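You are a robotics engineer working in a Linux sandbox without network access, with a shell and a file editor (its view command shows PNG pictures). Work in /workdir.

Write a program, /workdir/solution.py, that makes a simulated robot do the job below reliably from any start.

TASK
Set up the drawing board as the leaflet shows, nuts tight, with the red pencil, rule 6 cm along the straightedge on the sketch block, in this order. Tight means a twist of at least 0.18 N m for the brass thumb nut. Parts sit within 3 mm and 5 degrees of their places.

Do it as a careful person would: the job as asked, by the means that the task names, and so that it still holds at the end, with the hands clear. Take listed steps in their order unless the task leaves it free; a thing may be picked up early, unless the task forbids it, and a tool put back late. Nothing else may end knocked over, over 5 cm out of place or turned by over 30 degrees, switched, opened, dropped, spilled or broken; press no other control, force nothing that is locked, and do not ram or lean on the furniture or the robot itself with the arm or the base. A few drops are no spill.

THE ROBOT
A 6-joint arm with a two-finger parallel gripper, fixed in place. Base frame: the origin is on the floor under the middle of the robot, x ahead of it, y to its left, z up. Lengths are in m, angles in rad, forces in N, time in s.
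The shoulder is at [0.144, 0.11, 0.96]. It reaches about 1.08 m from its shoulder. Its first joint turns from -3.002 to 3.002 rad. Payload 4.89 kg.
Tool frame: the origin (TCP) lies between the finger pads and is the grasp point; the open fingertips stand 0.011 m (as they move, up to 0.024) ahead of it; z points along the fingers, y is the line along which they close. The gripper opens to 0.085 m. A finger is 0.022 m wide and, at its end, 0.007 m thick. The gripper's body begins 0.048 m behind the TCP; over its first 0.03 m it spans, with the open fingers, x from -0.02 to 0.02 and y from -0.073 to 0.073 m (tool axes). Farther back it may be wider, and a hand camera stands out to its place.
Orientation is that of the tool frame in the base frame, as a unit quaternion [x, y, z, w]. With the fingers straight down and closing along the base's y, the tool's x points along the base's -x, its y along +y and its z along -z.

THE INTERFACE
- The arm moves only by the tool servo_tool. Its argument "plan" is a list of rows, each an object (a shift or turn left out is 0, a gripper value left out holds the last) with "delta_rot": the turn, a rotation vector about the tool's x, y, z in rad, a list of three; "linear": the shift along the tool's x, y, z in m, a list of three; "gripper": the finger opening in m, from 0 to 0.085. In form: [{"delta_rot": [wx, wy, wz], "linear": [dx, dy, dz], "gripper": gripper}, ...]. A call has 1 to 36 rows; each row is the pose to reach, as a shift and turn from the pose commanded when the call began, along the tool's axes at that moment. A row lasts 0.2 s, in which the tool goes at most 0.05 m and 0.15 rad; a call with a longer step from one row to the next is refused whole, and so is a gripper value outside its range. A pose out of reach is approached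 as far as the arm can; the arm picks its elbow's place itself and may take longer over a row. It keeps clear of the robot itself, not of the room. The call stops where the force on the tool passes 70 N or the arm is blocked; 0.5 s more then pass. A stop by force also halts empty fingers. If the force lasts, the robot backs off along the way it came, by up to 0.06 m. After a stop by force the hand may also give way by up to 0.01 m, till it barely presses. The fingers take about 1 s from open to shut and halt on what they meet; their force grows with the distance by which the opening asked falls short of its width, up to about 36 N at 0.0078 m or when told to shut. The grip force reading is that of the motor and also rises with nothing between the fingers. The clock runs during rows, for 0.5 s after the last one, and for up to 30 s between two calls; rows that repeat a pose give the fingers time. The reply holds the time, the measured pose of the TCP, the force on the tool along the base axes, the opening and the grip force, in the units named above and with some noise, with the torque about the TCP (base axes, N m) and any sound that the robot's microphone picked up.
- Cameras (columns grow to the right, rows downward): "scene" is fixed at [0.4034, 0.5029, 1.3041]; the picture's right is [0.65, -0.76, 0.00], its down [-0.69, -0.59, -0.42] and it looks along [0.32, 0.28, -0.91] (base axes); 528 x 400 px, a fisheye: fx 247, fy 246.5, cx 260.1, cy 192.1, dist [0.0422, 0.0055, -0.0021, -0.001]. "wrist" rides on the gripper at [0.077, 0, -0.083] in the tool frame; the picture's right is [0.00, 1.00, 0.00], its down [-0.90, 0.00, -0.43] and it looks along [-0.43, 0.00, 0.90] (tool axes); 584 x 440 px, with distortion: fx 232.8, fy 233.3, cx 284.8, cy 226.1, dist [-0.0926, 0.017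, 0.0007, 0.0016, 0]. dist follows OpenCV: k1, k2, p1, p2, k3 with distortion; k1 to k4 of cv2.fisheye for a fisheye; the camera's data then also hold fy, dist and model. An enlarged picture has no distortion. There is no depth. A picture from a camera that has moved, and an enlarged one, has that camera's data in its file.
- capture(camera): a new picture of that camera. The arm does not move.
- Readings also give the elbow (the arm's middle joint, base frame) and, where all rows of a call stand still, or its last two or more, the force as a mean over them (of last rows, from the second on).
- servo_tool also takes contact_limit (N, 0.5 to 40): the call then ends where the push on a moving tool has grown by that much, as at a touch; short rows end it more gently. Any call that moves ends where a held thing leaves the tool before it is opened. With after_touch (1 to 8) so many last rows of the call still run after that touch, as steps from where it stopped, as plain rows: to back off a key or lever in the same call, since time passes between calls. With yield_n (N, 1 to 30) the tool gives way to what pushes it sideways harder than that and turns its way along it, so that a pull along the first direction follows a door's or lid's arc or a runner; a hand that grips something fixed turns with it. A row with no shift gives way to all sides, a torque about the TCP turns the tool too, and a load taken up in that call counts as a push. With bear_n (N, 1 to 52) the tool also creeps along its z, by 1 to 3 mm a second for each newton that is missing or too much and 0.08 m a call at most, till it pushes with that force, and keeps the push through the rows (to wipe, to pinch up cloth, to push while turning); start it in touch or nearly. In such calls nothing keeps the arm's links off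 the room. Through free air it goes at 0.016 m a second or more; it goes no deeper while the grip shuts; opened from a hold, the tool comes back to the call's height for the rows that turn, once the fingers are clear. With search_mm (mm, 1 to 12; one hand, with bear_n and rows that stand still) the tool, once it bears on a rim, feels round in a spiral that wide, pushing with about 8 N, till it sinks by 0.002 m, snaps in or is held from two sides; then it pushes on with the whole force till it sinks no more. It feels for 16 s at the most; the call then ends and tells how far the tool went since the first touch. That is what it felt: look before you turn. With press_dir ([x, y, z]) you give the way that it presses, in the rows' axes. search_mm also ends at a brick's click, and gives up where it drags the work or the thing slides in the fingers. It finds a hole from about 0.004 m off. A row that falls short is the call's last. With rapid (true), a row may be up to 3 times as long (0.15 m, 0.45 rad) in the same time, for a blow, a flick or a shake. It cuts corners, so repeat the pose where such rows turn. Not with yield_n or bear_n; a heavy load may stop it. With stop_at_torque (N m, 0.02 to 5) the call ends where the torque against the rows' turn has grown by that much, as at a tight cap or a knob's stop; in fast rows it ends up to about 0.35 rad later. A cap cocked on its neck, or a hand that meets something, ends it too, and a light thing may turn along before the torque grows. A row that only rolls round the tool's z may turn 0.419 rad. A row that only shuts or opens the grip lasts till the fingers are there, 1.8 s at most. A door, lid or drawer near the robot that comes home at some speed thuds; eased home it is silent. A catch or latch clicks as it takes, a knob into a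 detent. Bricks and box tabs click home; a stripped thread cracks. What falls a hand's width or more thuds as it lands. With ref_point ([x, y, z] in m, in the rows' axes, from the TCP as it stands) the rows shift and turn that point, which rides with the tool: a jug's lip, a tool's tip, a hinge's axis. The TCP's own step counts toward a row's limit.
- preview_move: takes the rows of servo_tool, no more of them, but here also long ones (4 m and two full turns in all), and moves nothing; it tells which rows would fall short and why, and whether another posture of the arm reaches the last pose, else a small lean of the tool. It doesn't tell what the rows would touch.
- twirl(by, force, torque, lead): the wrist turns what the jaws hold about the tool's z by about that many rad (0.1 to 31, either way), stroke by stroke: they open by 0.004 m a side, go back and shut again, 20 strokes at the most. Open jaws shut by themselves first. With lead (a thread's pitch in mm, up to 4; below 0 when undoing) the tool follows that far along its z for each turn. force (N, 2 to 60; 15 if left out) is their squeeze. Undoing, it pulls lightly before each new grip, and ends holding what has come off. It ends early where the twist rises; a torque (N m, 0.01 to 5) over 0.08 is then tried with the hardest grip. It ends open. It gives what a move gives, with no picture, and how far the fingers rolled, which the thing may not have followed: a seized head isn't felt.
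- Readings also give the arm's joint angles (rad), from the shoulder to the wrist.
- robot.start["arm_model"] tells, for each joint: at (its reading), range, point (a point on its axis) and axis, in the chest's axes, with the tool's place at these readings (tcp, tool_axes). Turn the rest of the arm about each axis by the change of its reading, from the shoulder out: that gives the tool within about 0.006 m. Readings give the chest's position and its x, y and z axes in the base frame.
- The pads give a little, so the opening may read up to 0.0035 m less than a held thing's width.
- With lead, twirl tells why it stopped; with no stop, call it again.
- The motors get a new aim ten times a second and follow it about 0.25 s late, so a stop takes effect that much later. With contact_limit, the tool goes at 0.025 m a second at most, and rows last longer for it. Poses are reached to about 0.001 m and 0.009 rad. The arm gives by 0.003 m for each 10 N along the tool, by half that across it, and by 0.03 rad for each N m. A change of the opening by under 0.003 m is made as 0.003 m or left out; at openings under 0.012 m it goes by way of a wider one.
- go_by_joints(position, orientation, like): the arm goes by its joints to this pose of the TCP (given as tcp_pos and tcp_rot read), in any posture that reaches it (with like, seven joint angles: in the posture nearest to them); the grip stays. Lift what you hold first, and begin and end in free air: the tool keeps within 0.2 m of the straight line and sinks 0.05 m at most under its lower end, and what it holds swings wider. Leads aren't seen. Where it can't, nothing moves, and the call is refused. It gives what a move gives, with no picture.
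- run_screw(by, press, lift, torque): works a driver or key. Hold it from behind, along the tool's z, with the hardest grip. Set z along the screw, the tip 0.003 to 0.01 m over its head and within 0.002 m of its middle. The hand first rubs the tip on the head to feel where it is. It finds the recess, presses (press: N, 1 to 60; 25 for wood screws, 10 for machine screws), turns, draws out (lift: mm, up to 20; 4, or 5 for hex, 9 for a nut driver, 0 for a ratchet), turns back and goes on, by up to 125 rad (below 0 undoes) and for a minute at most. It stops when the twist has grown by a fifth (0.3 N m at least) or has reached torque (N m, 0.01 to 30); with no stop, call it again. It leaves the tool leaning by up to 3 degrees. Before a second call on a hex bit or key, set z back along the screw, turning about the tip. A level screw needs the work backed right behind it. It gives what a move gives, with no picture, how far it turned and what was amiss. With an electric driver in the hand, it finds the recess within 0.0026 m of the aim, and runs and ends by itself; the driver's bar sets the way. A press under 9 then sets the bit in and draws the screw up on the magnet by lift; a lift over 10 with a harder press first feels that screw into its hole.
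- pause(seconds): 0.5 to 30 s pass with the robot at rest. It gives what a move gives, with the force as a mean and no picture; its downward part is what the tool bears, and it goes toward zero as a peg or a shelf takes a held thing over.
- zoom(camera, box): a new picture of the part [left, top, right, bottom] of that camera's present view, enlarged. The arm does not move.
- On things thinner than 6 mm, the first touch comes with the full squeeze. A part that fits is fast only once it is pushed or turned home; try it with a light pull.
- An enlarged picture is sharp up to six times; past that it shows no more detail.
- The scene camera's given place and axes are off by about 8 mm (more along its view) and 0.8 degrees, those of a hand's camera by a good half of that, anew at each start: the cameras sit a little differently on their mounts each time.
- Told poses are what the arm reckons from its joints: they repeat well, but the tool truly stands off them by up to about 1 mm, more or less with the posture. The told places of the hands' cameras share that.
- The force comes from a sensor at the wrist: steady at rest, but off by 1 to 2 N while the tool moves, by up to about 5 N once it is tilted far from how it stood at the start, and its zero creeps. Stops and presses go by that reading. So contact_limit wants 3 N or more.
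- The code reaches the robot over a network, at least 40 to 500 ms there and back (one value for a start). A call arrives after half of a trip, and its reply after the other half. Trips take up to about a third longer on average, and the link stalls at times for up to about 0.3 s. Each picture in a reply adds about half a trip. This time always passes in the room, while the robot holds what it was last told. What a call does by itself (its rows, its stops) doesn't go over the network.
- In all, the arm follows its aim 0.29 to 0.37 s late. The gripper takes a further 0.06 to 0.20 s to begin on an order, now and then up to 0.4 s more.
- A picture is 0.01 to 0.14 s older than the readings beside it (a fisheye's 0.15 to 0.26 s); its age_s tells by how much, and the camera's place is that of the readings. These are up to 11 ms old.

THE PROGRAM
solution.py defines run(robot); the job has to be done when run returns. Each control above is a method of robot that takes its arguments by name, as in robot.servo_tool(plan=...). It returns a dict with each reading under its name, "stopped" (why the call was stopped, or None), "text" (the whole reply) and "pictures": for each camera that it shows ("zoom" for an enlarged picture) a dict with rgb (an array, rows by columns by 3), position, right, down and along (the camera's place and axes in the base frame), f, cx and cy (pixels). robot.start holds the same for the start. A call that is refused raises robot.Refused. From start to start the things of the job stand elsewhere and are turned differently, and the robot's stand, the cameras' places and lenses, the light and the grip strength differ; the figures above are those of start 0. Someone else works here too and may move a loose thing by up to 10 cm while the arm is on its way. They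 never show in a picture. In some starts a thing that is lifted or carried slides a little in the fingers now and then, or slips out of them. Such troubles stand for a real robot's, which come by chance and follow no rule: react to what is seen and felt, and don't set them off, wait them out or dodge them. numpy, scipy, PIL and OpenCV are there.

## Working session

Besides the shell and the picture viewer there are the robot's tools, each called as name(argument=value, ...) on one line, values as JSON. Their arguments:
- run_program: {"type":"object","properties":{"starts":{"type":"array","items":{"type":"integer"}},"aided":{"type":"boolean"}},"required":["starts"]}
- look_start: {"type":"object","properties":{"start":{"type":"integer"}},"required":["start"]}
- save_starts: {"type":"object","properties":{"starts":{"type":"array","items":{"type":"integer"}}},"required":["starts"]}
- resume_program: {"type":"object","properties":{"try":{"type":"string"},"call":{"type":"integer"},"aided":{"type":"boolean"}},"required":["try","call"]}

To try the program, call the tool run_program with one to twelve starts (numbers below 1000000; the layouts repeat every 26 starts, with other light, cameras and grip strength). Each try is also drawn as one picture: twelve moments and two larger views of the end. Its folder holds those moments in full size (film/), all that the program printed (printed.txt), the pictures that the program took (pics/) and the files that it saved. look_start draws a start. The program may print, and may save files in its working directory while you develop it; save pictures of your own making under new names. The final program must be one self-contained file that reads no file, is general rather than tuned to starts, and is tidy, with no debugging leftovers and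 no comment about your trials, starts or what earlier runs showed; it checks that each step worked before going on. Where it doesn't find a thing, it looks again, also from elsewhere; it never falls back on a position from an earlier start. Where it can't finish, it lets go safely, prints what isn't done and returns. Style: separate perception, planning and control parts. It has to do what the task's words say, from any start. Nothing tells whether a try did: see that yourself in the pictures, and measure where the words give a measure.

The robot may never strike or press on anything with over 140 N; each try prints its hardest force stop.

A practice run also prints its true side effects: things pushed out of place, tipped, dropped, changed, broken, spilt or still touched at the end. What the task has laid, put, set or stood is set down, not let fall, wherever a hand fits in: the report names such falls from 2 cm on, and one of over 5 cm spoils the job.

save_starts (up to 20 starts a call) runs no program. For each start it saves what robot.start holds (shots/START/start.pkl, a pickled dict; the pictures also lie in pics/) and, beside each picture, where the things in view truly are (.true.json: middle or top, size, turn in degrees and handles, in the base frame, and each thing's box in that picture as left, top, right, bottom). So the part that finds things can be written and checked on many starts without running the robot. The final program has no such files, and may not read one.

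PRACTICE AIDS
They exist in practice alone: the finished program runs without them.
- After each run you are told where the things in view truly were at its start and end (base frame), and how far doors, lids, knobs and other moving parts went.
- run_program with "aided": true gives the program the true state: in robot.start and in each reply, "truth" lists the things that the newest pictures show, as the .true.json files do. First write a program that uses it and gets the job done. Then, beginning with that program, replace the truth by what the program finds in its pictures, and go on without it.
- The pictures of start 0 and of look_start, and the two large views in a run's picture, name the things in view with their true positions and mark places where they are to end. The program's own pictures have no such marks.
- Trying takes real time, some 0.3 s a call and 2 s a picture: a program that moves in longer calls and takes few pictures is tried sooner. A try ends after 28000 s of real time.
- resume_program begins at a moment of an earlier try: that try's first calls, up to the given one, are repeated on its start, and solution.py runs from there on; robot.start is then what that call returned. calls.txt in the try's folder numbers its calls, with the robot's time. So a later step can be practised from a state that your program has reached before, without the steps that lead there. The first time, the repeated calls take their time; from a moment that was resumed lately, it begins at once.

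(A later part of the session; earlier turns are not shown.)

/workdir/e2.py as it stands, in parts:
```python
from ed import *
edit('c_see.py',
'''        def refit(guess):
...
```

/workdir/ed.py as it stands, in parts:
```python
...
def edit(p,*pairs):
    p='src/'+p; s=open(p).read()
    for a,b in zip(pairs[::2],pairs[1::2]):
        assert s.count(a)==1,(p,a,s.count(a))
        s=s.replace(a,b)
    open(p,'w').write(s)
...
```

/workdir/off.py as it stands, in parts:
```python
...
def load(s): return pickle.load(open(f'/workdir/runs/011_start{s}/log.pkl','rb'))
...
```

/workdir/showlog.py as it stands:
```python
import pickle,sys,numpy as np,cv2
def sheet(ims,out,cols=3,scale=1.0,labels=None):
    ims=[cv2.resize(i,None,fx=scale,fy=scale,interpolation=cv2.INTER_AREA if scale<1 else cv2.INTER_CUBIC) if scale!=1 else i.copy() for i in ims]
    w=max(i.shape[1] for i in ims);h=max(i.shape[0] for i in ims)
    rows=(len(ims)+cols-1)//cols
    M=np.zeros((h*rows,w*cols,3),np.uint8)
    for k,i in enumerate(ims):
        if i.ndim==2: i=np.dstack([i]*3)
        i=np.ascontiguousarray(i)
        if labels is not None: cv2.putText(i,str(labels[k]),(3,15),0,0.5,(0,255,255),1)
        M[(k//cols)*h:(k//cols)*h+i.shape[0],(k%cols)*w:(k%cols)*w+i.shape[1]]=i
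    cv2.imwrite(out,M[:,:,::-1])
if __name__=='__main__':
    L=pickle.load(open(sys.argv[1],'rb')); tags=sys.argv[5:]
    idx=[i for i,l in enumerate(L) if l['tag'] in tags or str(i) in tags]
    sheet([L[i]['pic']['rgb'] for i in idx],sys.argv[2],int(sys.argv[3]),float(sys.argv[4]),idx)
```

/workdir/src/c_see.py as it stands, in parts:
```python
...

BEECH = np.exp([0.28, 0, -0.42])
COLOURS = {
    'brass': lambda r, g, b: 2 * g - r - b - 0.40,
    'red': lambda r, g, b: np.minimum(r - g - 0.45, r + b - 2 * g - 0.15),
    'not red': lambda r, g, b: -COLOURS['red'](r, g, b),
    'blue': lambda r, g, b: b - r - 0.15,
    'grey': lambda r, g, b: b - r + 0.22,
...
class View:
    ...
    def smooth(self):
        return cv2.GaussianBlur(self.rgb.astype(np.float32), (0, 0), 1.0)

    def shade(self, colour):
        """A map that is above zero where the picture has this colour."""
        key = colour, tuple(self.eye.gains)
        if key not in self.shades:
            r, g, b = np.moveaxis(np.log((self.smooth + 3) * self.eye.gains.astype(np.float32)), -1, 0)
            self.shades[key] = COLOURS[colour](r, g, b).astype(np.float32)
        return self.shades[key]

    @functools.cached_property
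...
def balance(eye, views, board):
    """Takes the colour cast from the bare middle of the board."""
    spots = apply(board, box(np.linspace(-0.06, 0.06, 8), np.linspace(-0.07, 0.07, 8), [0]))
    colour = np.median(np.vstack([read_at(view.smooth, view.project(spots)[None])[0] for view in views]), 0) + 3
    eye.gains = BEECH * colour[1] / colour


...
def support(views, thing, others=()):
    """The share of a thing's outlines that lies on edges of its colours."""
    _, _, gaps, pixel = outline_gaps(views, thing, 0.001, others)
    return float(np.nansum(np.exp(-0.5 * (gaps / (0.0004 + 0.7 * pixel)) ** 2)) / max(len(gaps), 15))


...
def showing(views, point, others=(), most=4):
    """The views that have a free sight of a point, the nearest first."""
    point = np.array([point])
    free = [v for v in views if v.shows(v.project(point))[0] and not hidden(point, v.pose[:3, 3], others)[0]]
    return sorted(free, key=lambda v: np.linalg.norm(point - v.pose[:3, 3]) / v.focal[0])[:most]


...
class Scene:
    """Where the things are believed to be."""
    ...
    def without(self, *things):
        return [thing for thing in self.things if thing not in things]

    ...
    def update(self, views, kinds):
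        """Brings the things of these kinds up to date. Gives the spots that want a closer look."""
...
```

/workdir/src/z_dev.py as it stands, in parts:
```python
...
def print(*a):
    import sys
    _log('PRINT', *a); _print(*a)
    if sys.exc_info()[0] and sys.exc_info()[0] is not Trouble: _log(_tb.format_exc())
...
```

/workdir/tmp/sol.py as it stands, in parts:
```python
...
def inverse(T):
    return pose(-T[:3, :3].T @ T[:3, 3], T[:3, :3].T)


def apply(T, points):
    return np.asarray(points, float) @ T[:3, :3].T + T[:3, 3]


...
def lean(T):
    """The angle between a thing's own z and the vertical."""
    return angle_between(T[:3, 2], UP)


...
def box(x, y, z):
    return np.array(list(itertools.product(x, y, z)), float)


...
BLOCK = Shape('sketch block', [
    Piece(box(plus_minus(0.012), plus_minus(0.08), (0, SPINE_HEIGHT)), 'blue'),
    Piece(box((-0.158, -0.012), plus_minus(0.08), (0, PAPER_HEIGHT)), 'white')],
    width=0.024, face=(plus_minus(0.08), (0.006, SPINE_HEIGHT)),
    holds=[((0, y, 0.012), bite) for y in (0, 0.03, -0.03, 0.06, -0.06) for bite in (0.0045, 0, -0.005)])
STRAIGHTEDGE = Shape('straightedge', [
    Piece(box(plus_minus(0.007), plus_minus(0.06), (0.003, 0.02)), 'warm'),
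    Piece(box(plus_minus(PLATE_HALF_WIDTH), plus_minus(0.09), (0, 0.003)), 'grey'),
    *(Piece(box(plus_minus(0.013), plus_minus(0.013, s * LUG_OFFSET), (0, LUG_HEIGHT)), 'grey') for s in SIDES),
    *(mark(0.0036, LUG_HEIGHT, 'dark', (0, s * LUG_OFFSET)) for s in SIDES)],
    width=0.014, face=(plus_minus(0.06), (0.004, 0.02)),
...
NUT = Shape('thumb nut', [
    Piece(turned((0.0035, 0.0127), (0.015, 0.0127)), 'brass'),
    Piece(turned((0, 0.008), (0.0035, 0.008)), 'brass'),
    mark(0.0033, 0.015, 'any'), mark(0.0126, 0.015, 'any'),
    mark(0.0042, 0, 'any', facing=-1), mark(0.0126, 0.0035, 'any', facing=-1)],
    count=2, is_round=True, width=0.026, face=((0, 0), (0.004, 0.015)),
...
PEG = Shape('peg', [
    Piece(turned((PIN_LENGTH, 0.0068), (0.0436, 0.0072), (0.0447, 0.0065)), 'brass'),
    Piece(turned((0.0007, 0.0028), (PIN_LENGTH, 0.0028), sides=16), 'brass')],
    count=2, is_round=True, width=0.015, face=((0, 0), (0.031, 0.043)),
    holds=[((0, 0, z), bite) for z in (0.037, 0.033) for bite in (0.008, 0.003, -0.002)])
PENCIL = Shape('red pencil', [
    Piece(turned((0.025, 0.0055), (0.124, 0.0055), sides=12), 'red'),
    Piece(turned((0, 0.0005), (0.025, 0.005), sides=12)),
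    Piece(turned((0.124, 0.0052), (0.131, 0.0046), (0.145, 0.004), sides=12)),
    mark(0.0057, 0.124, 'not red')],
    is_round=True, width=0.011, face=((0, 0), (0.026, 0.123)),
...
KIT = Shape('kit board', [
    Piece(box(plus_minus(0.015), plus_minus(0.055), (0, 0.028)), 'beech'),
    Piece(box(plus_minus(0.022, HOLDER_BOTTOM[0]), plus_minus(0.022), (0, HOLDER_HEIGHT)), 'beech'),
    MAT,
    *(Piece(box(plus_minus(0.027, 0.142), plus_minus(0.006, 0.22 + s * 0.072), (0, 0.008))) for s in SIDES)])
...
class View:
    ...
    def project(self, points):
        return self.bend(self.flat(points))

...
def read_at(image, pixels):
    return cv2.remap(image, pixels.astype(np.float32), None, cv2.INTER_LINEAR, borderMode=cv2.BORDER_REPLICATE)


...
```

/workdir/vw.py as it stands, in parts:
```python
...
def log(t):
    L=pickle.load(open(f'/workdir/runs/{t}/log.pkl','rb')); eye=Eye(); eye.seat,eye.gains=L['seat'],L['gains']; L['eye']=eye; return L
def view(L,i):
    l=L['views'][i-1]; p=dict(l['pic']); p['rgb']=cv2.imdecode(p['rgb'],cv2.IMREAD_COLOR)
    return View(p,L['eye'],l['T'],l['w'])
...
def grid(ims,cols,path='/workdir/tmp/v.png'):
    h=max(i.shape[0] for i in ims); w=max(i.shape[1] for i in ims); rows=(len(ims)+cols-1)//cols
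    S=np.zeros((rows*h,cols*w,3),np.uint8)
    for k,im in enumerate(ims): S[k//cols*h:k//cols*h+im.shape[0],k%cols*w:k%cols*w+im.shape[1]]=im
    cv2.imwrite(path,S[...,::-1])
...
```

```bash
cd /workdir && cat src/z_dev.py build.py vw.py lg.sh st.py ed.py; ls runs | tail -20
```

```text
# ---- development hooks ----
import pickle as _pk, time as _tm, traceback as _tb, base64 as _b64
np.set_printoptions(precision=4, suppress=True, linewidth=200)
_F = None; _ST = dict(t=0, calls=0, pics=0, truth=None, job=None); _VIEWS = []; _STATES = []
def _log(*a):
    global _F
    if _F is None: _F = open('dev.txt', 'w')
    _F.write(f"[{_ST['t']:.0f} c{_ST['calls']} p{_ST['pics']}] " + ' '.join(str(x) for x in a) + '\n'); _F.flush()
_print = print
def print(*a):
    import sys
    _log('PRINT', *a); _print(*a)
    if sys.exc_info()[0] and sys.exc_info()[0] is not Trouble: _log(_tb.format_exc())
def _desc(t):
    j = _ST['job']; B = j.scene.board if j and j.scene else np.eye(4); r = inverse(B) @ t.at
    return f"{t.shape.name} {(r[:3,3]*1000).round(1)} lean {np.degrees(lean(r)):.1f} yaw {np.degrees(heading(r)):.1f}"
class _Robot:
    def __init__(s, r): s.r = r; s.start = r.start; s.Refused = r.Refused
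    def __getattr__(s, n):
        def f(**k):
            o = getattr(s.r, n)(**k); _ST['calls'] += 1; _ST['t'] = o.get('time', _ST['t'])
            if n in ('capture', 'zoom'):
                _ST['pics'] += 1; a = _ST['job'].arm
                p = dict(list(o['pictures'].values())[0]); p['rgb'] = cv2.imencode('.jpg', p['rgb'], [cv2.IMWRITE_JPEG_QUALITY, 95, cv2.IMWRITE_JPEG_SAMPLING_FACTOR, cv2.IMWRITE_JPEG_SAMPLING_FACTOR_444])[1]
                sc = _ST['job'].scene
                _VIEWS.append(dict(pic=p, T=a.pose, w=a.opening, truth=o.get('truth'), things=[(t.shape.name, t.at) for t in (sc.things if sc else []) + ([a.held] if a.load else [])]))
            if o.get('truth'): _ST['truth'] = o['truth']
            _ST['M'] = o.get('ft_torque')
            if o.get('stopped') or n == 'twirl' or 'bear_n' in k or 'sound' in str(o.keys()) or n == 'pause':
                _log('  ', n, (o.get('stopped') or '').split(';')[0][:60], o.get('tcp_pos'), 'F', o.get('mean force', o.get('wrist_force')), 'M', o.get('ft_torque'), 'w', o.get('grip_width'), {q: v for q, v in o.items() if 'sound' in q or 'roll' in q or 'heard' in q})
            return o
        return f
def _wrap(cls, name, after=None, before=None):
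    g = getattr(cls, name)
    def f(s, *a, **k):
        if before: _log(name, '>', before(s, *a, **k))
        r = g(s, *a, **k)
        if after: _log(name, '=', after(s, r, *a, **k))
        return r
    setattr(cls, name, f)
_fit = fit
def fit(*a, **k):
    r = _fit(*a, **k); _ST['share'] = round(r[1], 2); return r
def _state(j): return _pk.dumps(dict(seat=j.arm.eye.seat, gains=j.arm.eye.gains, start={k: v for k, v in j.arm.robot.start.items()}, things=[(t.shape.name, t.at, t.fitted) for t in j.scene.things]))
def _mark(j, name):
    if j.scene and not j.arm.load:
        d = _pk.loads(_state(j)); d['start'] = None; _STATES.append((_ST['calls'], name, d))
    return ''
_wrap(Job, 'find_board', lambda s, r: f"{s.scene.board[:3,3]} yaw {np.degrees(heading(s.scene.board)):.2f} seat {s.arm.eye.seat[:3,3]*1000}")
_wrap(Job, 'survey', lambda s, r, sh, *a: '; '.join(_desc(t) for t in s.scene.loose(*sh)))
_wrap(Job, 'examine', lambda s, r, t: f"{_desc(t)} s{r:.2f}")
_wrap(Scene, 'track_board', lambda s, r, *a: f"{r} {s.board[:3,3]} yaw {np.degrees(heading(s.board)):.2f} s{_ST['share']}")
_wrap(Job, 'take', lambda s, r, t, p: f"{_desc(t)} s{_ST['share']} w {s.arm.opening} load {s.arm.load.at[:3,3]*1000}", lambda s, t, p: f"slope {np.degrees(slope(squared_up(t)@p.grasp)):.0f}>{np.degrees(slope(p.goal@p.grasp)):.0f} open {p.opening:.3f} yaw {np.degrees(s.arm.reach.yaw(squared_up(t)@p.grasp)):.0f}>{np.degrees(s.arm.reach.yaw(p.goal@p.grasp)):.0f} grasp {p.grasp[:3,3]*1000}")
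_rl = Job.regard_load
def _regard(s):
    a = s.arm.load.at; _rl(s); b = s.arm.load.at
    _log('regard', f"s{_ST['share']} shift {(b[:3,3]-a[:3,3])*1000} turn {np.degrees(rotvec(b[:3,:3]@a[:3,:3].T)).round(1)}")
Job.regard_load = _regard
_wrap(Arm, 'touch', lambda s, r, *a: f"{r} " + (_desc(s.held) if s.load else str(s.pose[:3, 3])))
for _n in ('fit_part', 'screw_on', 'push_in_peg', 'rule_line', 'return_pencil'):
    _wrap(Job, _n, lambda s, r, *a: bool(r), lambda s, *a, _n=_n: _mark(s, _n))
_wrap(Job, 'rake', lambda s, r, t, *a: _desc(t), lambda s, t, T, st: f'{_desc(t)} stroke {st*1000} tool {T[:3,3]}')
_wrap(Job, 'recover', None, lambda s: '')
_wrap(Arm, 'roll', lambda s, r, a, *x, **k: f"{a:.1f} {r} M {_ST.get('M')}")
_wrap(Job, 'sight_lug', lambda s, r, *a: f"off {r[1]*1000} s{_ST['share']}")
_wrap(Job, 'park', None, lambda s, g: _desc(Thing(s.arm.load.shape, g)))
_DROP = {}; _carry = Job.carry
def _drop(s, at):
    arm = s.arm; sh = arm.load.shape
    if not _DROP.get(sh.name): return _carry(s, at)
    _DROP[sh.name] -= 1; rng = np.random.default_rng(int(abs(arm.pose[0, 3]) * 1e6))
    stops = s.planner.route(arm.aim, s.tool_for(at), arm.opening, arm.load)
    poses = s.planner.lowered(arm.way(*stops), arm.opening, arm.load)
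    arm.follow(poses[:max(1, int(len(poses) * rng.uniform(0.1, 0.8)))])
    if sh.is_round:
        m = arm.held.middle
        for _ in range(20):
            T = pose(m + UP * 0.005, rot(rot(UP * rng.uniform(0, 6.3)) @ EX * (0.85 if sh is NUT else 0.2))) @ shifted(arm.aim, -m)
            if arm.reach.allows(T) and clearance(s.planner.obstacles(), apply(T, hand_skin(0.05))) > 0.004: arm.go(T); break
    _log('DROP', _desc(arm.held)); arm.load = None; arm.grip(0.05)
    raise Trouble('forced drop')
Job.carry = _drop
_SH = {s.name: s for s in (BOARD, KIT, BLOCK, STRAIGHTEDGE, PENCIL, NUT, PEG)}
def run(robot):
    r = _Robot(robot); t0 = _tm.time(); job = None
    try:
        if _RESUME:
            o = robot.pause(seconds=0.5); c = robot.capture(camera='wrist'); d = min(_pk.loads(_b64.b64decode(_RESUME)), key=lambda d: abs(d['t'] - o['time'])); _ST['calls'] = d['call'] + 2
            r.start = dict(o, arm_model=d['arm_model'], pictures=c['pictures']); r.start['chest position'] = d['chest']
        job = _ST['job'] = Job(r)
        if _RESUME:
            job.arm.eye.seat, job.arm.eye.gains = d['seat'], d['gains']
            job.scene = Scene(d['things'][0][1]); job.planner = Planner(job.arm.reach, job.scene)
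            job.scene.things = [Thing(_SH[n], at) for n, at, _ in d['things']]
            for t, (_, _, f) in zip(job.scene.things, d['things']): t.fitted = f
        exec(_CODE, dict(globals(), job=job, arm=job.arm, robot=r))
    except Exception:
        _log(_tb.format_exc()); _print(_tb.format_exc()[-400:])
    _log('END real', round(_tm.time() - t0))
    _pk.dump(dict(views=_VIEWS, states=_STATES, seat=job.arm.eye.seat, gains=job.arm.eye.gains, arm_model=r.start['arm_model'], chest=r.start['chest position']), open('log.pkl', 'wb'))
"""build.py            final program
build.py dev [code]    with logging
build.py resume TRY:CALL[,TRY:CALL] code"""
import glob,sys,pickle,base64,re
def source(): return ''.join(open(f).read() for f in sorted(glob.glob('/workdir/src/[a-h]_*.py')))
if __name__=='__main__':
    s=source(); a=sys.argv[1:]
    if a:
        res=None; code=a[1] if len(a)>1 else 'job.run()'
        if a[0]=='resume':
            ds=[]
            for tc in a[1].split(','):
                tr,call=tc.split(':')
                L=pickle.load(open(f'/workdir/runs/{tr}/log.pkl','rb')); d=[d for c,n,d in L['states'] if c==int(call)][0]
                t=float(re.findall(r'\[(\d+) c%s '%call,open(f'/workdir/runs/{tr}/dev.txt').read())[0])
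                d.update(arm_model=L['arm_model'],chest=L['chest'],t=t,call=int(call)); ds.append(d)
            res=base64.b64encode(pickle.dumps(ds)).decode(); code=a[2]
        s+=open('/workdir/src/z_dev.py').read()+f'_RESUME = {res!r}\n_CODE = {code!r}\n'
    open('/workdir/solution.py','w').write(s)
"""vw.py TRY idx... : overlays of logged views (idx = picture number as in dev.txt pN, 1-based)"""
from off import *
SH={s.name:s for s in (BOARD, KIT, BLOCK, STRAIGHTEDGE, PENCIL, NUT, PEG)}
def log(t):
    L=pickle.load(open(f'/workdir/runs/{t}/log.pkl','rb')); eye=Eye(); eye.seat,eye.gains=L['seat'],L['gains']; L['eye']=eye; return L
def view(L,i):
    l=L['views'][i-1]; p=dict(l['pic']); p['rgb']=cv2.imdecode(p['rgb'],cv2.IMREAD_COLOR)
    return View(p,L['eye'],l['T'],l['w'])
def things(L,i): return [Thing(SH[n],a) for n,a in L['views'][i-1]['things']]
def grid(ims,cols,path='/workdir/tmp/v.png'):
    h=max(i.shape[0] for i in ims); w=max(i.shape[1] for i in ims); rows=(len(ims)+cols-1)//cols
    S=np.zeros((rows*h,cols*w,3),np.uint8)
    for k,im in enumerate(ims): S[k//cols*h:k//cols*h+im.shape[0],k%cols*w:k%cols*w+im.shape[1]]=im
    cv2.imwrite(path,S[...,::-1])
if __name__=='__main__':
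    a=sys.argv[1:]; raw='raw' in a; a=[x for x in a if x!='raw']; L=log(a[0]); ims=[]
    for i in map(int,a[1:]):
        v=view(L,i); im=draw(v,[] if raw else things(L,min(i+1,len(L['views']))) ); im=cv2.resize(im,(584,440),interpolation=cv2.INTER_AREA); cv2.putText(im,str(i),(5,20),0,0.7,(255,0,255),2); ims.append(im)
    grid(ims,min(len(ims),3 if len(ims)!=4 else 2))
#!/bin/bash
# lg.sh try from to  (by sim time)
awk -v a=$2 -v b=$3 '{t=substr($1,2)+0} (t>=a && t<=b)' runs/$1/dev.txt | grep -v "roll =\|pause \|servo_tool stopped" | cut -c1-${4:-200}
import pickle,sys
for t in sys.argv[1:]:
    L=pickle.load(open(f'/workdir/runs/{t}/log.pkl','rb')); print(t,[(c,n) for c,n,d in L['states']])
import os; os.chdir('/workdir')
def edit(p,*pairs):
    p='src/'+p; s=open(p).read()
    for a,b in zip(pairs[::2],pairs[1::2]):
        assert s.count(a)==1,(p,a,s.count(a))
        s=s.replace(a,b)
    open(p,'w').write(s)
def between(p,a,b):
    s=open('src/'+p).read(); return s[s.index(a):s.index(b,s.index(a))]
015_start3
015_start4
015_start5
015_start6
015_start7
015_start8
015_start9
016_start1
017_start27
017_start29
017_start31
017_start33
017_start36
017_start38
018_start26
018_start28
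018_start30
018_start32
018_start35
018_start37
```

```bash
cd /workdir && cat off.py && cat > t33.py <<'E'
from vw import *
import glob,os
for t in sorted(glob.glob('runs/01[578]_*')):
    t=os.path.basename(t)
    try: L=log(t)
    except Exception as e: print(t,'no'); continue
    B=L['views'][9]['things'][0][1] if L['views'][9]['things'] else None
    if B is None: print(t,'noB'); continue
    spots = apply(B, box(np.linspace(-0.06, 0.06, 8), np.linspace(-0.07, 0.07, 8), [0]))
    cs=[]
    for i in range(2,9):
        v=view(L,i); cs.append(np.median(read_at(v.smooth, v.project(spots)[None])[0],0))
    cs=np.array(cs)
    v=view(L,10)
    print(t,L['gains'].round(2),np.median(cs,0).round(),cs[:,1].round(), 'clip%.2f'%((v.rgb>=250).any(2).mean()))
E
python3 t33.py; python3 vw.py 018_start26 raw 3 9 10 11 12 13
```

```text
import pickle,time,sys
from build import source
import os
open(f'/workdir/tmp/sol{os.getpid()}.tmp','w').write(source()); os.replace(f'/workdir/tmp/sol{os.getpid()}.tmp','/workdir/tmp/sol.py')
sys.path.insert(0,'/workdir/tmp')
from sol import *
import sol
from showlog import sheet
np.set_printoptions(precision=4,suppress=True,linewidth=160)
def load(s): return pickle.load(open(f'/workdir/runs/011_start{s}/log.pkl','rb'))
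def V(l,eye):
    T=l['T'] if 'T' in l else pose(l['p'],l['R'])
    return View(l['pic'],eye,T,l['w'])
def tr(l,name): return [t for t in l['truth'] if t['name']==name]
def setup(L):
    eye=Eye(); vs=[V(l,eye) for l in L if l['tag']=='cal']; B,sc=calibrate(eye,vs); B=level_pose(B[:3,3],wrap(2*heading(B))/2); balance(eye,vs,B)
    return eye,B
def draw(v,items,hand=False,crop=None,scale=1):
    im=cv2.resize(v.rgb,None,fx=scale,fy=scale,interpolation=cv2.INTER_CUBIC) if scale!=1 else v.rgb.copy()
    im=np.clip(im*1.3,0,255).astype(np.uint8)
    for th in items:
        shape,at=th.shape,th.at
        for col in dict.fromkeys(p.colour for p in shape.pieces):
            P,N=silhouette(v,[p for p in shape.pieces if p.colour==col],at,3)
            for u in (v.project(P)+0.5)*scale-0.5:
                if abs(u).max()<5000: cv2.circle(im,tuple((u*8).round().astype(int).tolist()),4,(0,255,0) if col else (0,200,255),-1,cv2.LINE_8,3)
    if hand:
        m=cv2.resize(v.fingers.astype(np.uint8),im.shape[1::-1],interpolation=cv2.INTER_NEAREST); cv2.drawContours(im,cv2.findContours(m,cv2.RETR_LIST,cv2.CHAIN_APPROX_NONE)[0],-1,(255,0,255),1)
    return im
015_start1 [0.85 1.   1.12] [148.  94.  55.] [100.  97.  94.  93.  84. 103.  93.] clip0.00
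015_start10 [0.91 1.   1.08] [163. 112.  66.] [109. 105. 112. 113. 113. 116. 104.] clip0.00
015_start11 [0.9  1.   1.08] [159. 107.  63.] [113. 110. 105. 103. 107. 116.  97.] clip0.00
015_start12 [0.9  1.   1.18] [202. 138.  75.] [142. 134. 138. 138. 124. 133. 140.] clip0.01
015_start2 [0.85 1.   1.13] [169. 107.  62.] [111. 112. 106. 106. 102. 118. 107.] clip0.00
015_start3 [0.85 1.   1.16] [180. 114.  63.] [113. 116. 124. 130. 107. 112. 114.] clip0.00
015_start4 [1.03 1.   0.98] [164. 127.  83.] [129. 119. 155. 118. 127. 118. 144.] clip0.01
015_start5 [0.89 1.   1.05] [156. 105.  64.] [100.  99. 105. 105.  96. 105. 115.] clip0.00
015_start6 [0.92 1.   1.03] [176. 122.  77.] [130. 117. 122. 133. 113. 122. 124.] clip0.00
015_start7 [0.93 1.   1.05] [153. 107.  67.] [107. 112. 101. 107.  97. 117. 113.] clip0.00
015_start8 [0.93 1.   1.11] [170. 119.  69.] [119. 116. 116. 120. 123. 122. 113.] clip0.00
015_start9 [0.91 1.   1.09] [151. 104.  61.] [104. 105.  93. 104. 111. 102.  95.] clip0.00
017_start27 [0.92 1.   1.09] [180. 125.  75.] [123. 116. 138. 125. 124. 131. 127.] clip0.01
017_start29 [0.96 1.   1.02] [169. 122.  77.] [117. 122. 123. 131. 119. 116. 127.] clip0.00
017_start31 [0.95 1.   1.02] [159. 113.  71.] [111. 113. 109. 117. 117. 112. 116.] clip0.00
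017_start33 [0.9 1.  1.1] [172. 115.  67.] [114. 115. 116. 119. 114. 109. 125.] clip0.10
017_start36 [0.89 1.   1.04] [166. 110.  68.] [110. 106. 110. 114. 102. 111. 110.] clip0.00
017_start38 [0.89 1.   1.06] [135.  90.  55.] [85. 87. 95. 96. 86. 90. 90.] clip0.00
018_start26 [1.1  1.   1.07] [254. 209. 129.] [203. 208. 204. 214. 223. 209. 216.] clip0.42
018_start28 [0.89 1.   1.15] [153. 102.  57.] [102. 100. 113. 106. 105. 100. 101.] clip0.00
018_start30 [0.94 1.   1.07] [184. 131.  79.] [131. 125. 135. 132. 129. 131. 120.] clip0.00
018_start32 [0.87 1.   1.16] [236. 155.  88.] [161. 160. 146. 151. 158. 155. 140.] clip0.04
018_start35 [0.84 1.   1.16] [207. 131.  74.] [138. 126. 133. 128. 139. 118. 131.] clip0.04
018_start37 [0.93 1.   1.09] [198. 139.  82.] [139. 134. 136. 135. 143. 143. 139.] clip0.03
```

View /workdir/tmp/v.png

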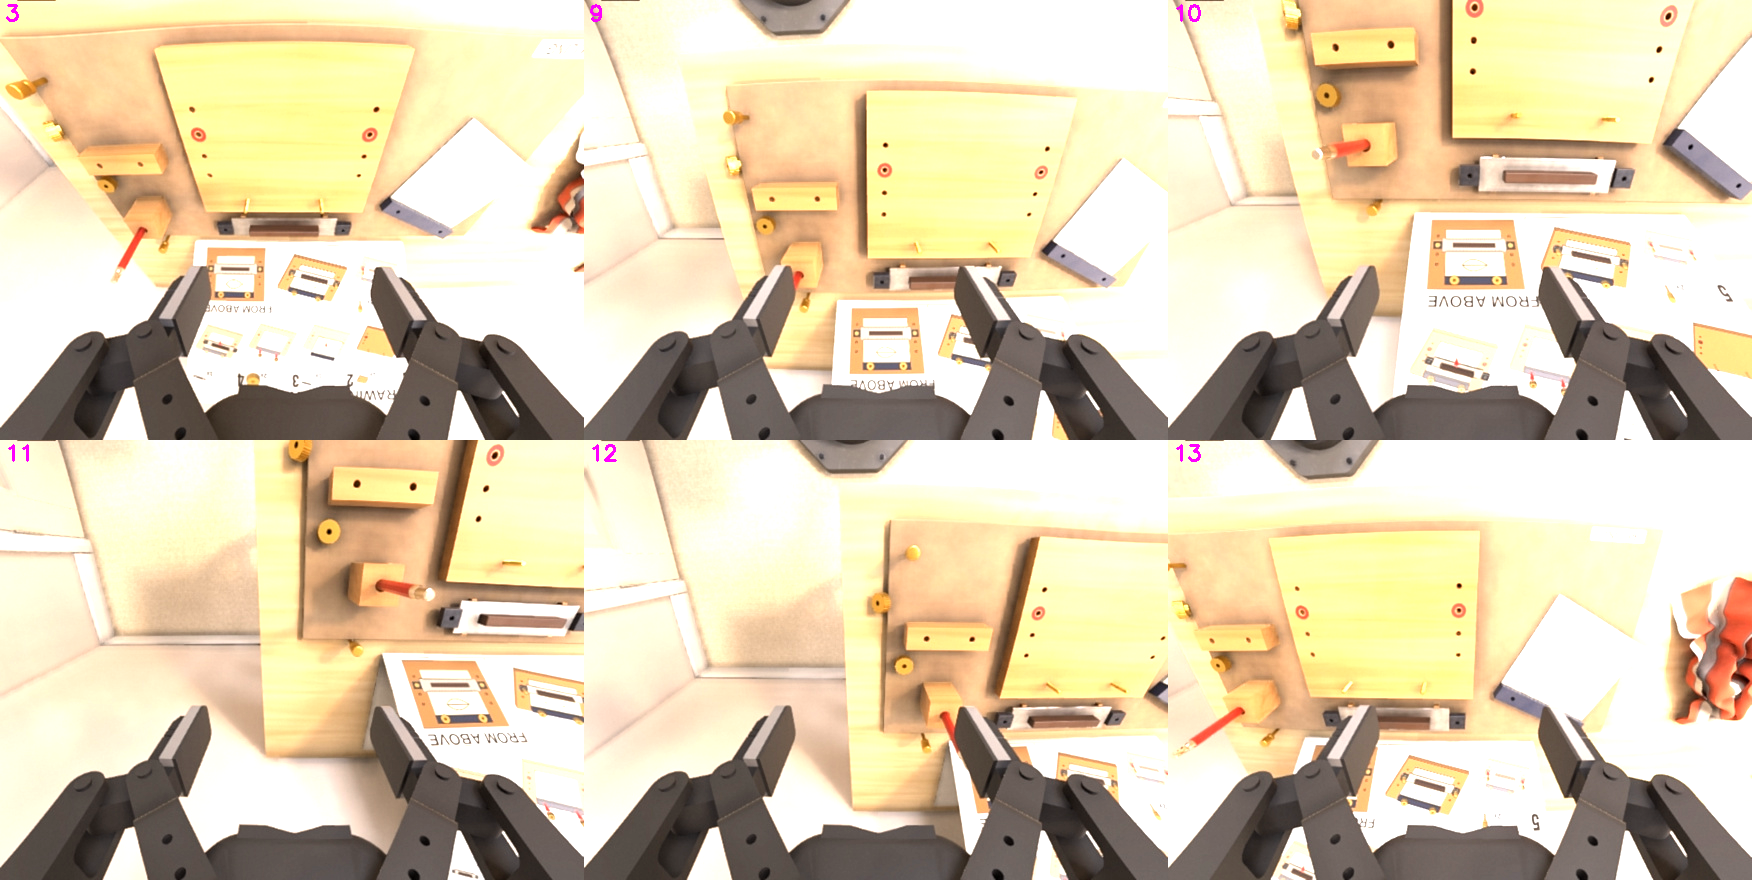

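save_starts(starts=[104,105,106,107,108,109,110,111,112,113,114,115,116,130,131,132,133,134,135,136])

```text
shots/104: start.pkl, pics/000_scene.true.json, pics/000_wrist.true.json
shots/105: start.pkl, pics/000_scene.true.json, pics/000_wrist.true.json
shots/106: start.pkl, pics/000_scene.true.json, pics/000_wrist.true.json
shots/107: start.pkl, pics/000_scene.true.json, pics/000_wrist.true.json
shots/108: start.pkl, pics/000_scene.true.json, pics/000_wrist.true.json
shots/109: start.pkl, pics/000_scene.true.json, pics/000_wrist.true.json
shots/110: start.pkl, pics/000_scene.true.json, pics/000_wrist.true.json
shots/111: start.pkl, pics/000_scene.true.json, pics/000_wrist.true.json
shots/112: start.pkl, pics/000_scene.true.json, pics/000_wrist.true.json
shots/113: start.pkl, pics/000_scene.true.json, pics/000_wrist.true.json
shots/114: start.pkl, pics/000_scene.true.json, pics/000_wrist.true.json
shots/115: start.pkl, pics/000_scene.true.json, pics/000_wrist.true.json
shots/116: start.pkl, pics/000_scene.true.json, pics/000_wrist.true.json
shots/130: start.pkl, pics/000_scene.true.json, pics/000_wrist.true.json
shots/131: start.pkl, pics/000_scene.true.json, pics/000_wrist.true.json
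shots/132: start.pkl, pics/000_scene.true.json, pics/000_wrist.true.json
shots/133: start.pkl, pics/000_scene.true.json, pics/000_wrist.true.json
shots/134: start.pkl, pics/000_scene.true.json, pics/000_wrist.true.json
shots/135: start.pkl, pics/000_scene.true.json, pics/000_wrist.true.json
shots/136: start.pkl, pics/000_scene.true.json, pics/000_wrist.true.json
```

save_starts(starts=[137,138,139,140,141,142,156,157,158,159,160,161,162,163,164,165,166,167,168,26])

```text
shots/137: start.pkl, pics/000_scene.true.json, pics/000_wrist.true.json
shots/138: start.pkl, pics/000_scene.true.json, pics/000_wrist.true.json
shots/139: start.pkl, pics/000_scene.true.json, pics/000_wrist.true.json
shots/140: start.pkl, pics/000_scene.true.json, pics/000_wrist.true.json
shots/141: start.pkl, pics/000_scene.true.json, pics/000_wrist.true.json
shots/142: start.pkl, pics/000_scene.true.json, pics/000_wrist.true.json
shots/156: start.pkl, pics/000_scene.true.json, pics/000_wrist.true.json
shots/157: start.pkl, pics/000_scene.true.json, pics/000_wrist.true.json
shots/158: start.pkl, pics/000_scene.true.json, pics/000_wrist.true.json
shots/159: start.pkl, pics/000_scene.true.json, pics/000_wrist.true.json
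shots/160: start.pkl, pics/000_scene.true.json, pics/000_wrist.true.json
shots/161: start.pkl, pics/000_scene.true.json, pics/000_wrist.true.json
shots/162: start.pkl, pics/000_scene.true.json, pics/000_wrist.true.json
shots/163: start.pkl, pics/000_scene.true.json, pics/000_wrist.true.json
shots/164: start.pkl, pics/000_scene.true.json, pics/000_wrist.true.json
shots/165: start.pkl, pics/000_scene.true.json, pics/000_wrist.true.json
shots/166: start.pkl, pics/000_scene.true.json, pics/000_wrist.true.json
shots/167: start.pkl, pics/000_scene.true.json, pics/000_wrist.true.json
shots/168: start.pkl, pics/000_scene.true.json, pics/000_wrist.true.json
shots/26: start.pkl, pics/000_scene.true.json, pics/000_wrist.true.json
```

```bash
cd /workdir && cat > t34.py <<'E'
import glob,os,cv2,numpy as np,pickle
ss=sorted(int(os.path.basename(p)) for p in glob.glob('shots/*'))
ims=[]
for s in ss:
    d=pickle.load(open(f'shots/{s}/start.pkl','rb')); w=d['pictures']['wrist']['rgb']
    h,W=w.shape[:2]
    palm=w[int(.91*h):int(.98*h),int(.45*W):int(.55*W)].reshape(-1,3).mean(0)
    print(s,w.shape[:2],palm.round(),'med',np.median(w[:h//2]), 'clip %.2f'%((w>=250).any(2).mean()),end=' | ' if ss.index(s)%2==0 else '\n')
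    im=cv2.resize(w,(200,150),interpolation=cv2.INTER_AREA); cv2.putText(im,str(s),(3,14),0,0.5,(255,0,255),1); ims.append(im)
cols=9; rows=(len(ims)+cols-1)//cols
S=np.zeros((rows*150,cols*200,3),np.uint8)
for k,im in enumerate(ims): S[k//cols*150:k//cols*150+150,k%cols*200:k%cols*200+200]=im
cv2.imwrite('tmp/v.png',S[...,::-1])
E
python3 t34.py
```

```text
0 (440, 584) [57. 53. 51.] med 102.0 clip 0.00 | 1 (440, 584) [50. 42. 39.] med 112.0 clip 0.00
2 (440, 584) [122. 100.  85.] med 102.0 clip 0.00 | 3 (440, 584) [51. 44. 44.] med 136.0 clip 0.04
4 (440, 584) [76. 80. 88.] med 160.0 clip 0.06 | 5 (440, 584) [43. 39. 38.] med 126.0 clip 0.00
6 (440, 584) [41. 38. 38.] med 146.0 clip 0.00 | 7 (440, 584) [43. 41. 43.] med 119.0 clip 0.00
8 (440, 584) [90. 79. 69.] med 128.0 clip 0.00 | 9 (440, 584) [31. 27. 25.] med 122.0 clip 0.00
10 (440, 584) [45. 43. 44.] med 130.0 clip 0.00 | 11 (440, 584) [38. 34. 33.] med 138.0 clip 0.00
12 (440, 584) [62. 57. 54.] med 119.0 clip 0.01 | 26 (440, 584) [83. 76. 74.] med 237.0 clip 0.50
104 (440, 584) [69. 58. 50.] med 130.0 clip 0.00 | 105 (440, 584) [29. 26. 25.] med 120.0 clip 0.00
106 (440, 584) [72. 68. 68.] med 121.0 clip 0.00 | 107 (440, 584) [52. 45. 41.] med 126.0 clip 0.00
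108 (440, 584) [59. 51. 45.] med 138.0 clip 0.01 | 109 (440, 584) [60. 55. 53.] med 163.0 clip 0.10
110 (440, 584) [35. 31. 29.] med 132.0 clip 0.00 | 111 (440, 584) [30. 27. 26.] med 117.0 clip 0.00
112 (440, 584) [22. 16. 14.] med 93.0 clip 0.06 | 113 (440, 584) [39. 32. 28.] med 146.0 clip 0.05
114 (440, 584) [49. 45. 44.] med 112.0 clip 0.00 | 115 (440, 584) [40. 35. 31.] med 151.0 clip 0.10
116 (440, 584) [92. 82. 79.] med 134.0 clip 0.00 | 130 (440, 584) [123. 114. 110.] med 116.0 clip 0.00
131 (440, 584) [29. 27. 26.] med 99.0 clip 0.00 | 132 (440, 584) [30. 27. 26.] med 104.0 clip 0.00
133 (440, 584) [54. 47. 47.] med 121.0 clip 0.03 | 134 (440, 584) [50. 47. 47.] med 128.0 clip 0.00
135 (440, 584) [32. 26. 22.] med 121.0 clip 0.00 | 136 (440, 584) [121. 109. 107.] med 166.0 clip 0.01
137 (440, 584) [39. 37. 35.] med 118.0 clip 0.00 | 138 (440, 584) [43. 41. 40.] med 140.0 clip 0.03
139 (440, 584) [62. 58. 55.] med 118.0 clip 0.00 | 140 (440, 584) [139. 118. 102.] med 122.0 clip 0.00
141 (440, 584) [154. 138. 131.] med 117.0 clip 0.00 | 142 (440, 584) [40. 37. 39.] med 130.0 clip 0.00
156 (440, 584) [45. 41. 40.] med 103.0 clip 0.00 | 157 (440, 584) [40. 37. 39.] med 127.0 clip 0.00
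158 (440, 584) [47. 41. 38.] med 128.0 clip 0.00 | 159 (440, 584) [97. 83. 76.] med 159.0 clip 0.05
160 (440, 584) [36. 34. 33.] med 126.0 clip 0.00 | 161 (440, 584) [28. 25. 23.] med 136.0 clip 0.00
162 (440, 584) [40. 36. 37.] med 110.0 clip 0.00 | 163 (440, 584) [42. 42. 44.] med 122.0 clip 0.00
164 (440, 584) [29. 24. 22.] med 99.0 clip 0.00 | 165 (440, 584) [41. 38. 37.] med 143.0 clip 0.00
166 (440, 584) [39. 34. 31.] med 156.0 clip 0.01 | 167 (440, 584) [54. 51. 51.] med 134.0 clip 0.00
168 (440, 584) [35. 32. 32.] med 111.0 clip 0.00 | 
```

View /workdir/tmp/v.png

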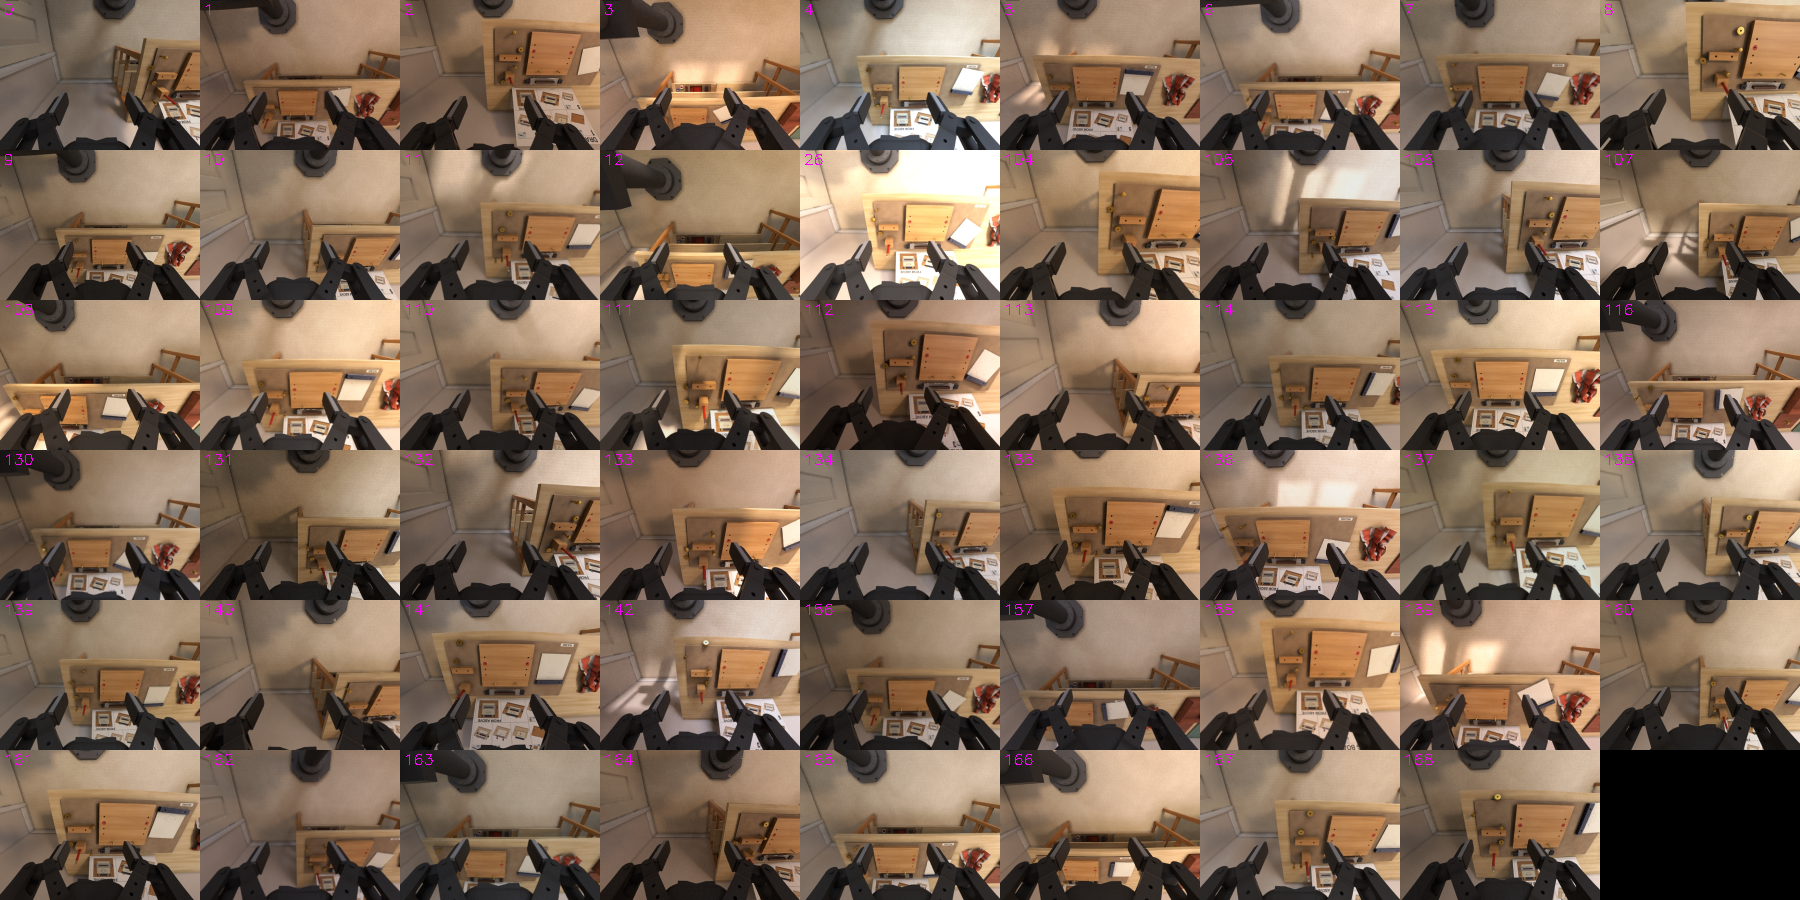

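```bash
cd /workdir && python3 - <<'E'
from ed import *
edit('c_see.py',
"""            r, g, b = np.moveaxis(np.log((self.smooth + 3) * self.eye.gains.astype(np.float32)), -1, 0)
            self.shades[key] = COLOURS[colour](r, g, b).astype(np.float32)
        return self.shades[key]
""",
"""            self.shades[key] = COLOURS[colour](*self.channels()).astype(np.float32)
        return self.shades[key]
""",
"""    def shade(self, colour):
""",
"""    def channels(self):
        \"\"\"Logarithms of red, green and blue, free of the cast. What is overexposed is made up as for wood or paper.\"\"\"
        r, g, b = np.moveaxis(np.log((self.smooth + 3) * self.eye.gains.astype(np.float32)), -1, 0)
        g = np.where(self.smooth[..., 1] > FULL, np.maximum(g, b), g)
        r = np.where(self.smooth[..., 0] > FULL, np.maximum(r, g + np.clip(0.67 * (g - b), 0, 0.28)), r)
        return r, g, b

    def shade(self, colour):
""",
"BEECH = np.exp([0.28, 0, -0.42])\n","BEECH, FULL = np.exp([0.28, 0, -0.42]), 246\n",
"""    eye.gains = BEECH * colour[1] / colour
""",
"""    red, green, blue = BEECH * colour[1] / colour
    eye.gains = np.array([min(red, 0.99 / blue) if colour[0] > FULL else red, green, blue])
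""")
E
cat > t35.py <<'E'
from vw import *
t=sys.argv[1]; L=log(t); B=L['views'][9]['things'][0][1]
vs=[view(L,i) for i in range(2,9)]
balance(L['eye'],vs,B); print(L['eye'].gains)
sc=Scene(B); vs=[view(L,i) for i in range(9,17)]
d=sc.update(vs,{KIT, BLOCK, STRAIGHTEDGE, PENCIL, NUT, PEG})
for th in sc.things: print(th.shape.name,(inverse(B)@th.at)[:3,3]*1000,round(np.degrees(lean(th.at))),round(support(showing(vs,th.middle),th,sc.without(th)),2))
print([(apply(inverse(B),s),k[0].name) for s,k in d])
ims=[]
for i in map(int,sys.argv[2:]):
    v=view(L,i); ims.append(v.rgb)
    m=np.zeros_like(v.rgb)
    for c,col in (('warm',(70,50,30)),('beech',(200,120,0)),('brass',(255,255,0)),('red',(255,0,0)),('blue',(0,0,255))): m[v.shade(c)>0]=col
    ims.append(m)
if ims: grid(ims[::2]+ims[1::2],len(ims)//2)
E
python3 t35.py 018_start26 9 10 13
```

```text
[0.929  1.     1.0657]
drawing board [0. 0. 0.] 0 0.54
kit board [  35.2408 -219.9555  -20.1398] 0 0.86
sketch block [156.9401 235.6931 -19.2354] 0 0.83
straightedge [177.8754  -0.3364 -12.5818] 2 0.72
red pencil [ 135.292  -220.4378  -16.4203] 2 0.87
peg [ 221.7625 -227.9788  -29.8573] 4 0.57
thumb nut [  79.4257 -272.8038  -20.974 ] 6 0.64
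thumb nut [  -6.8361 -301.1226  -23.7189] 55 0.71
peg [ -66.2529 -280.8555  -22.5112] 4 0.64
[(array([ 0.2503, -0.0958, -0.0028]), 'kit board')]
```

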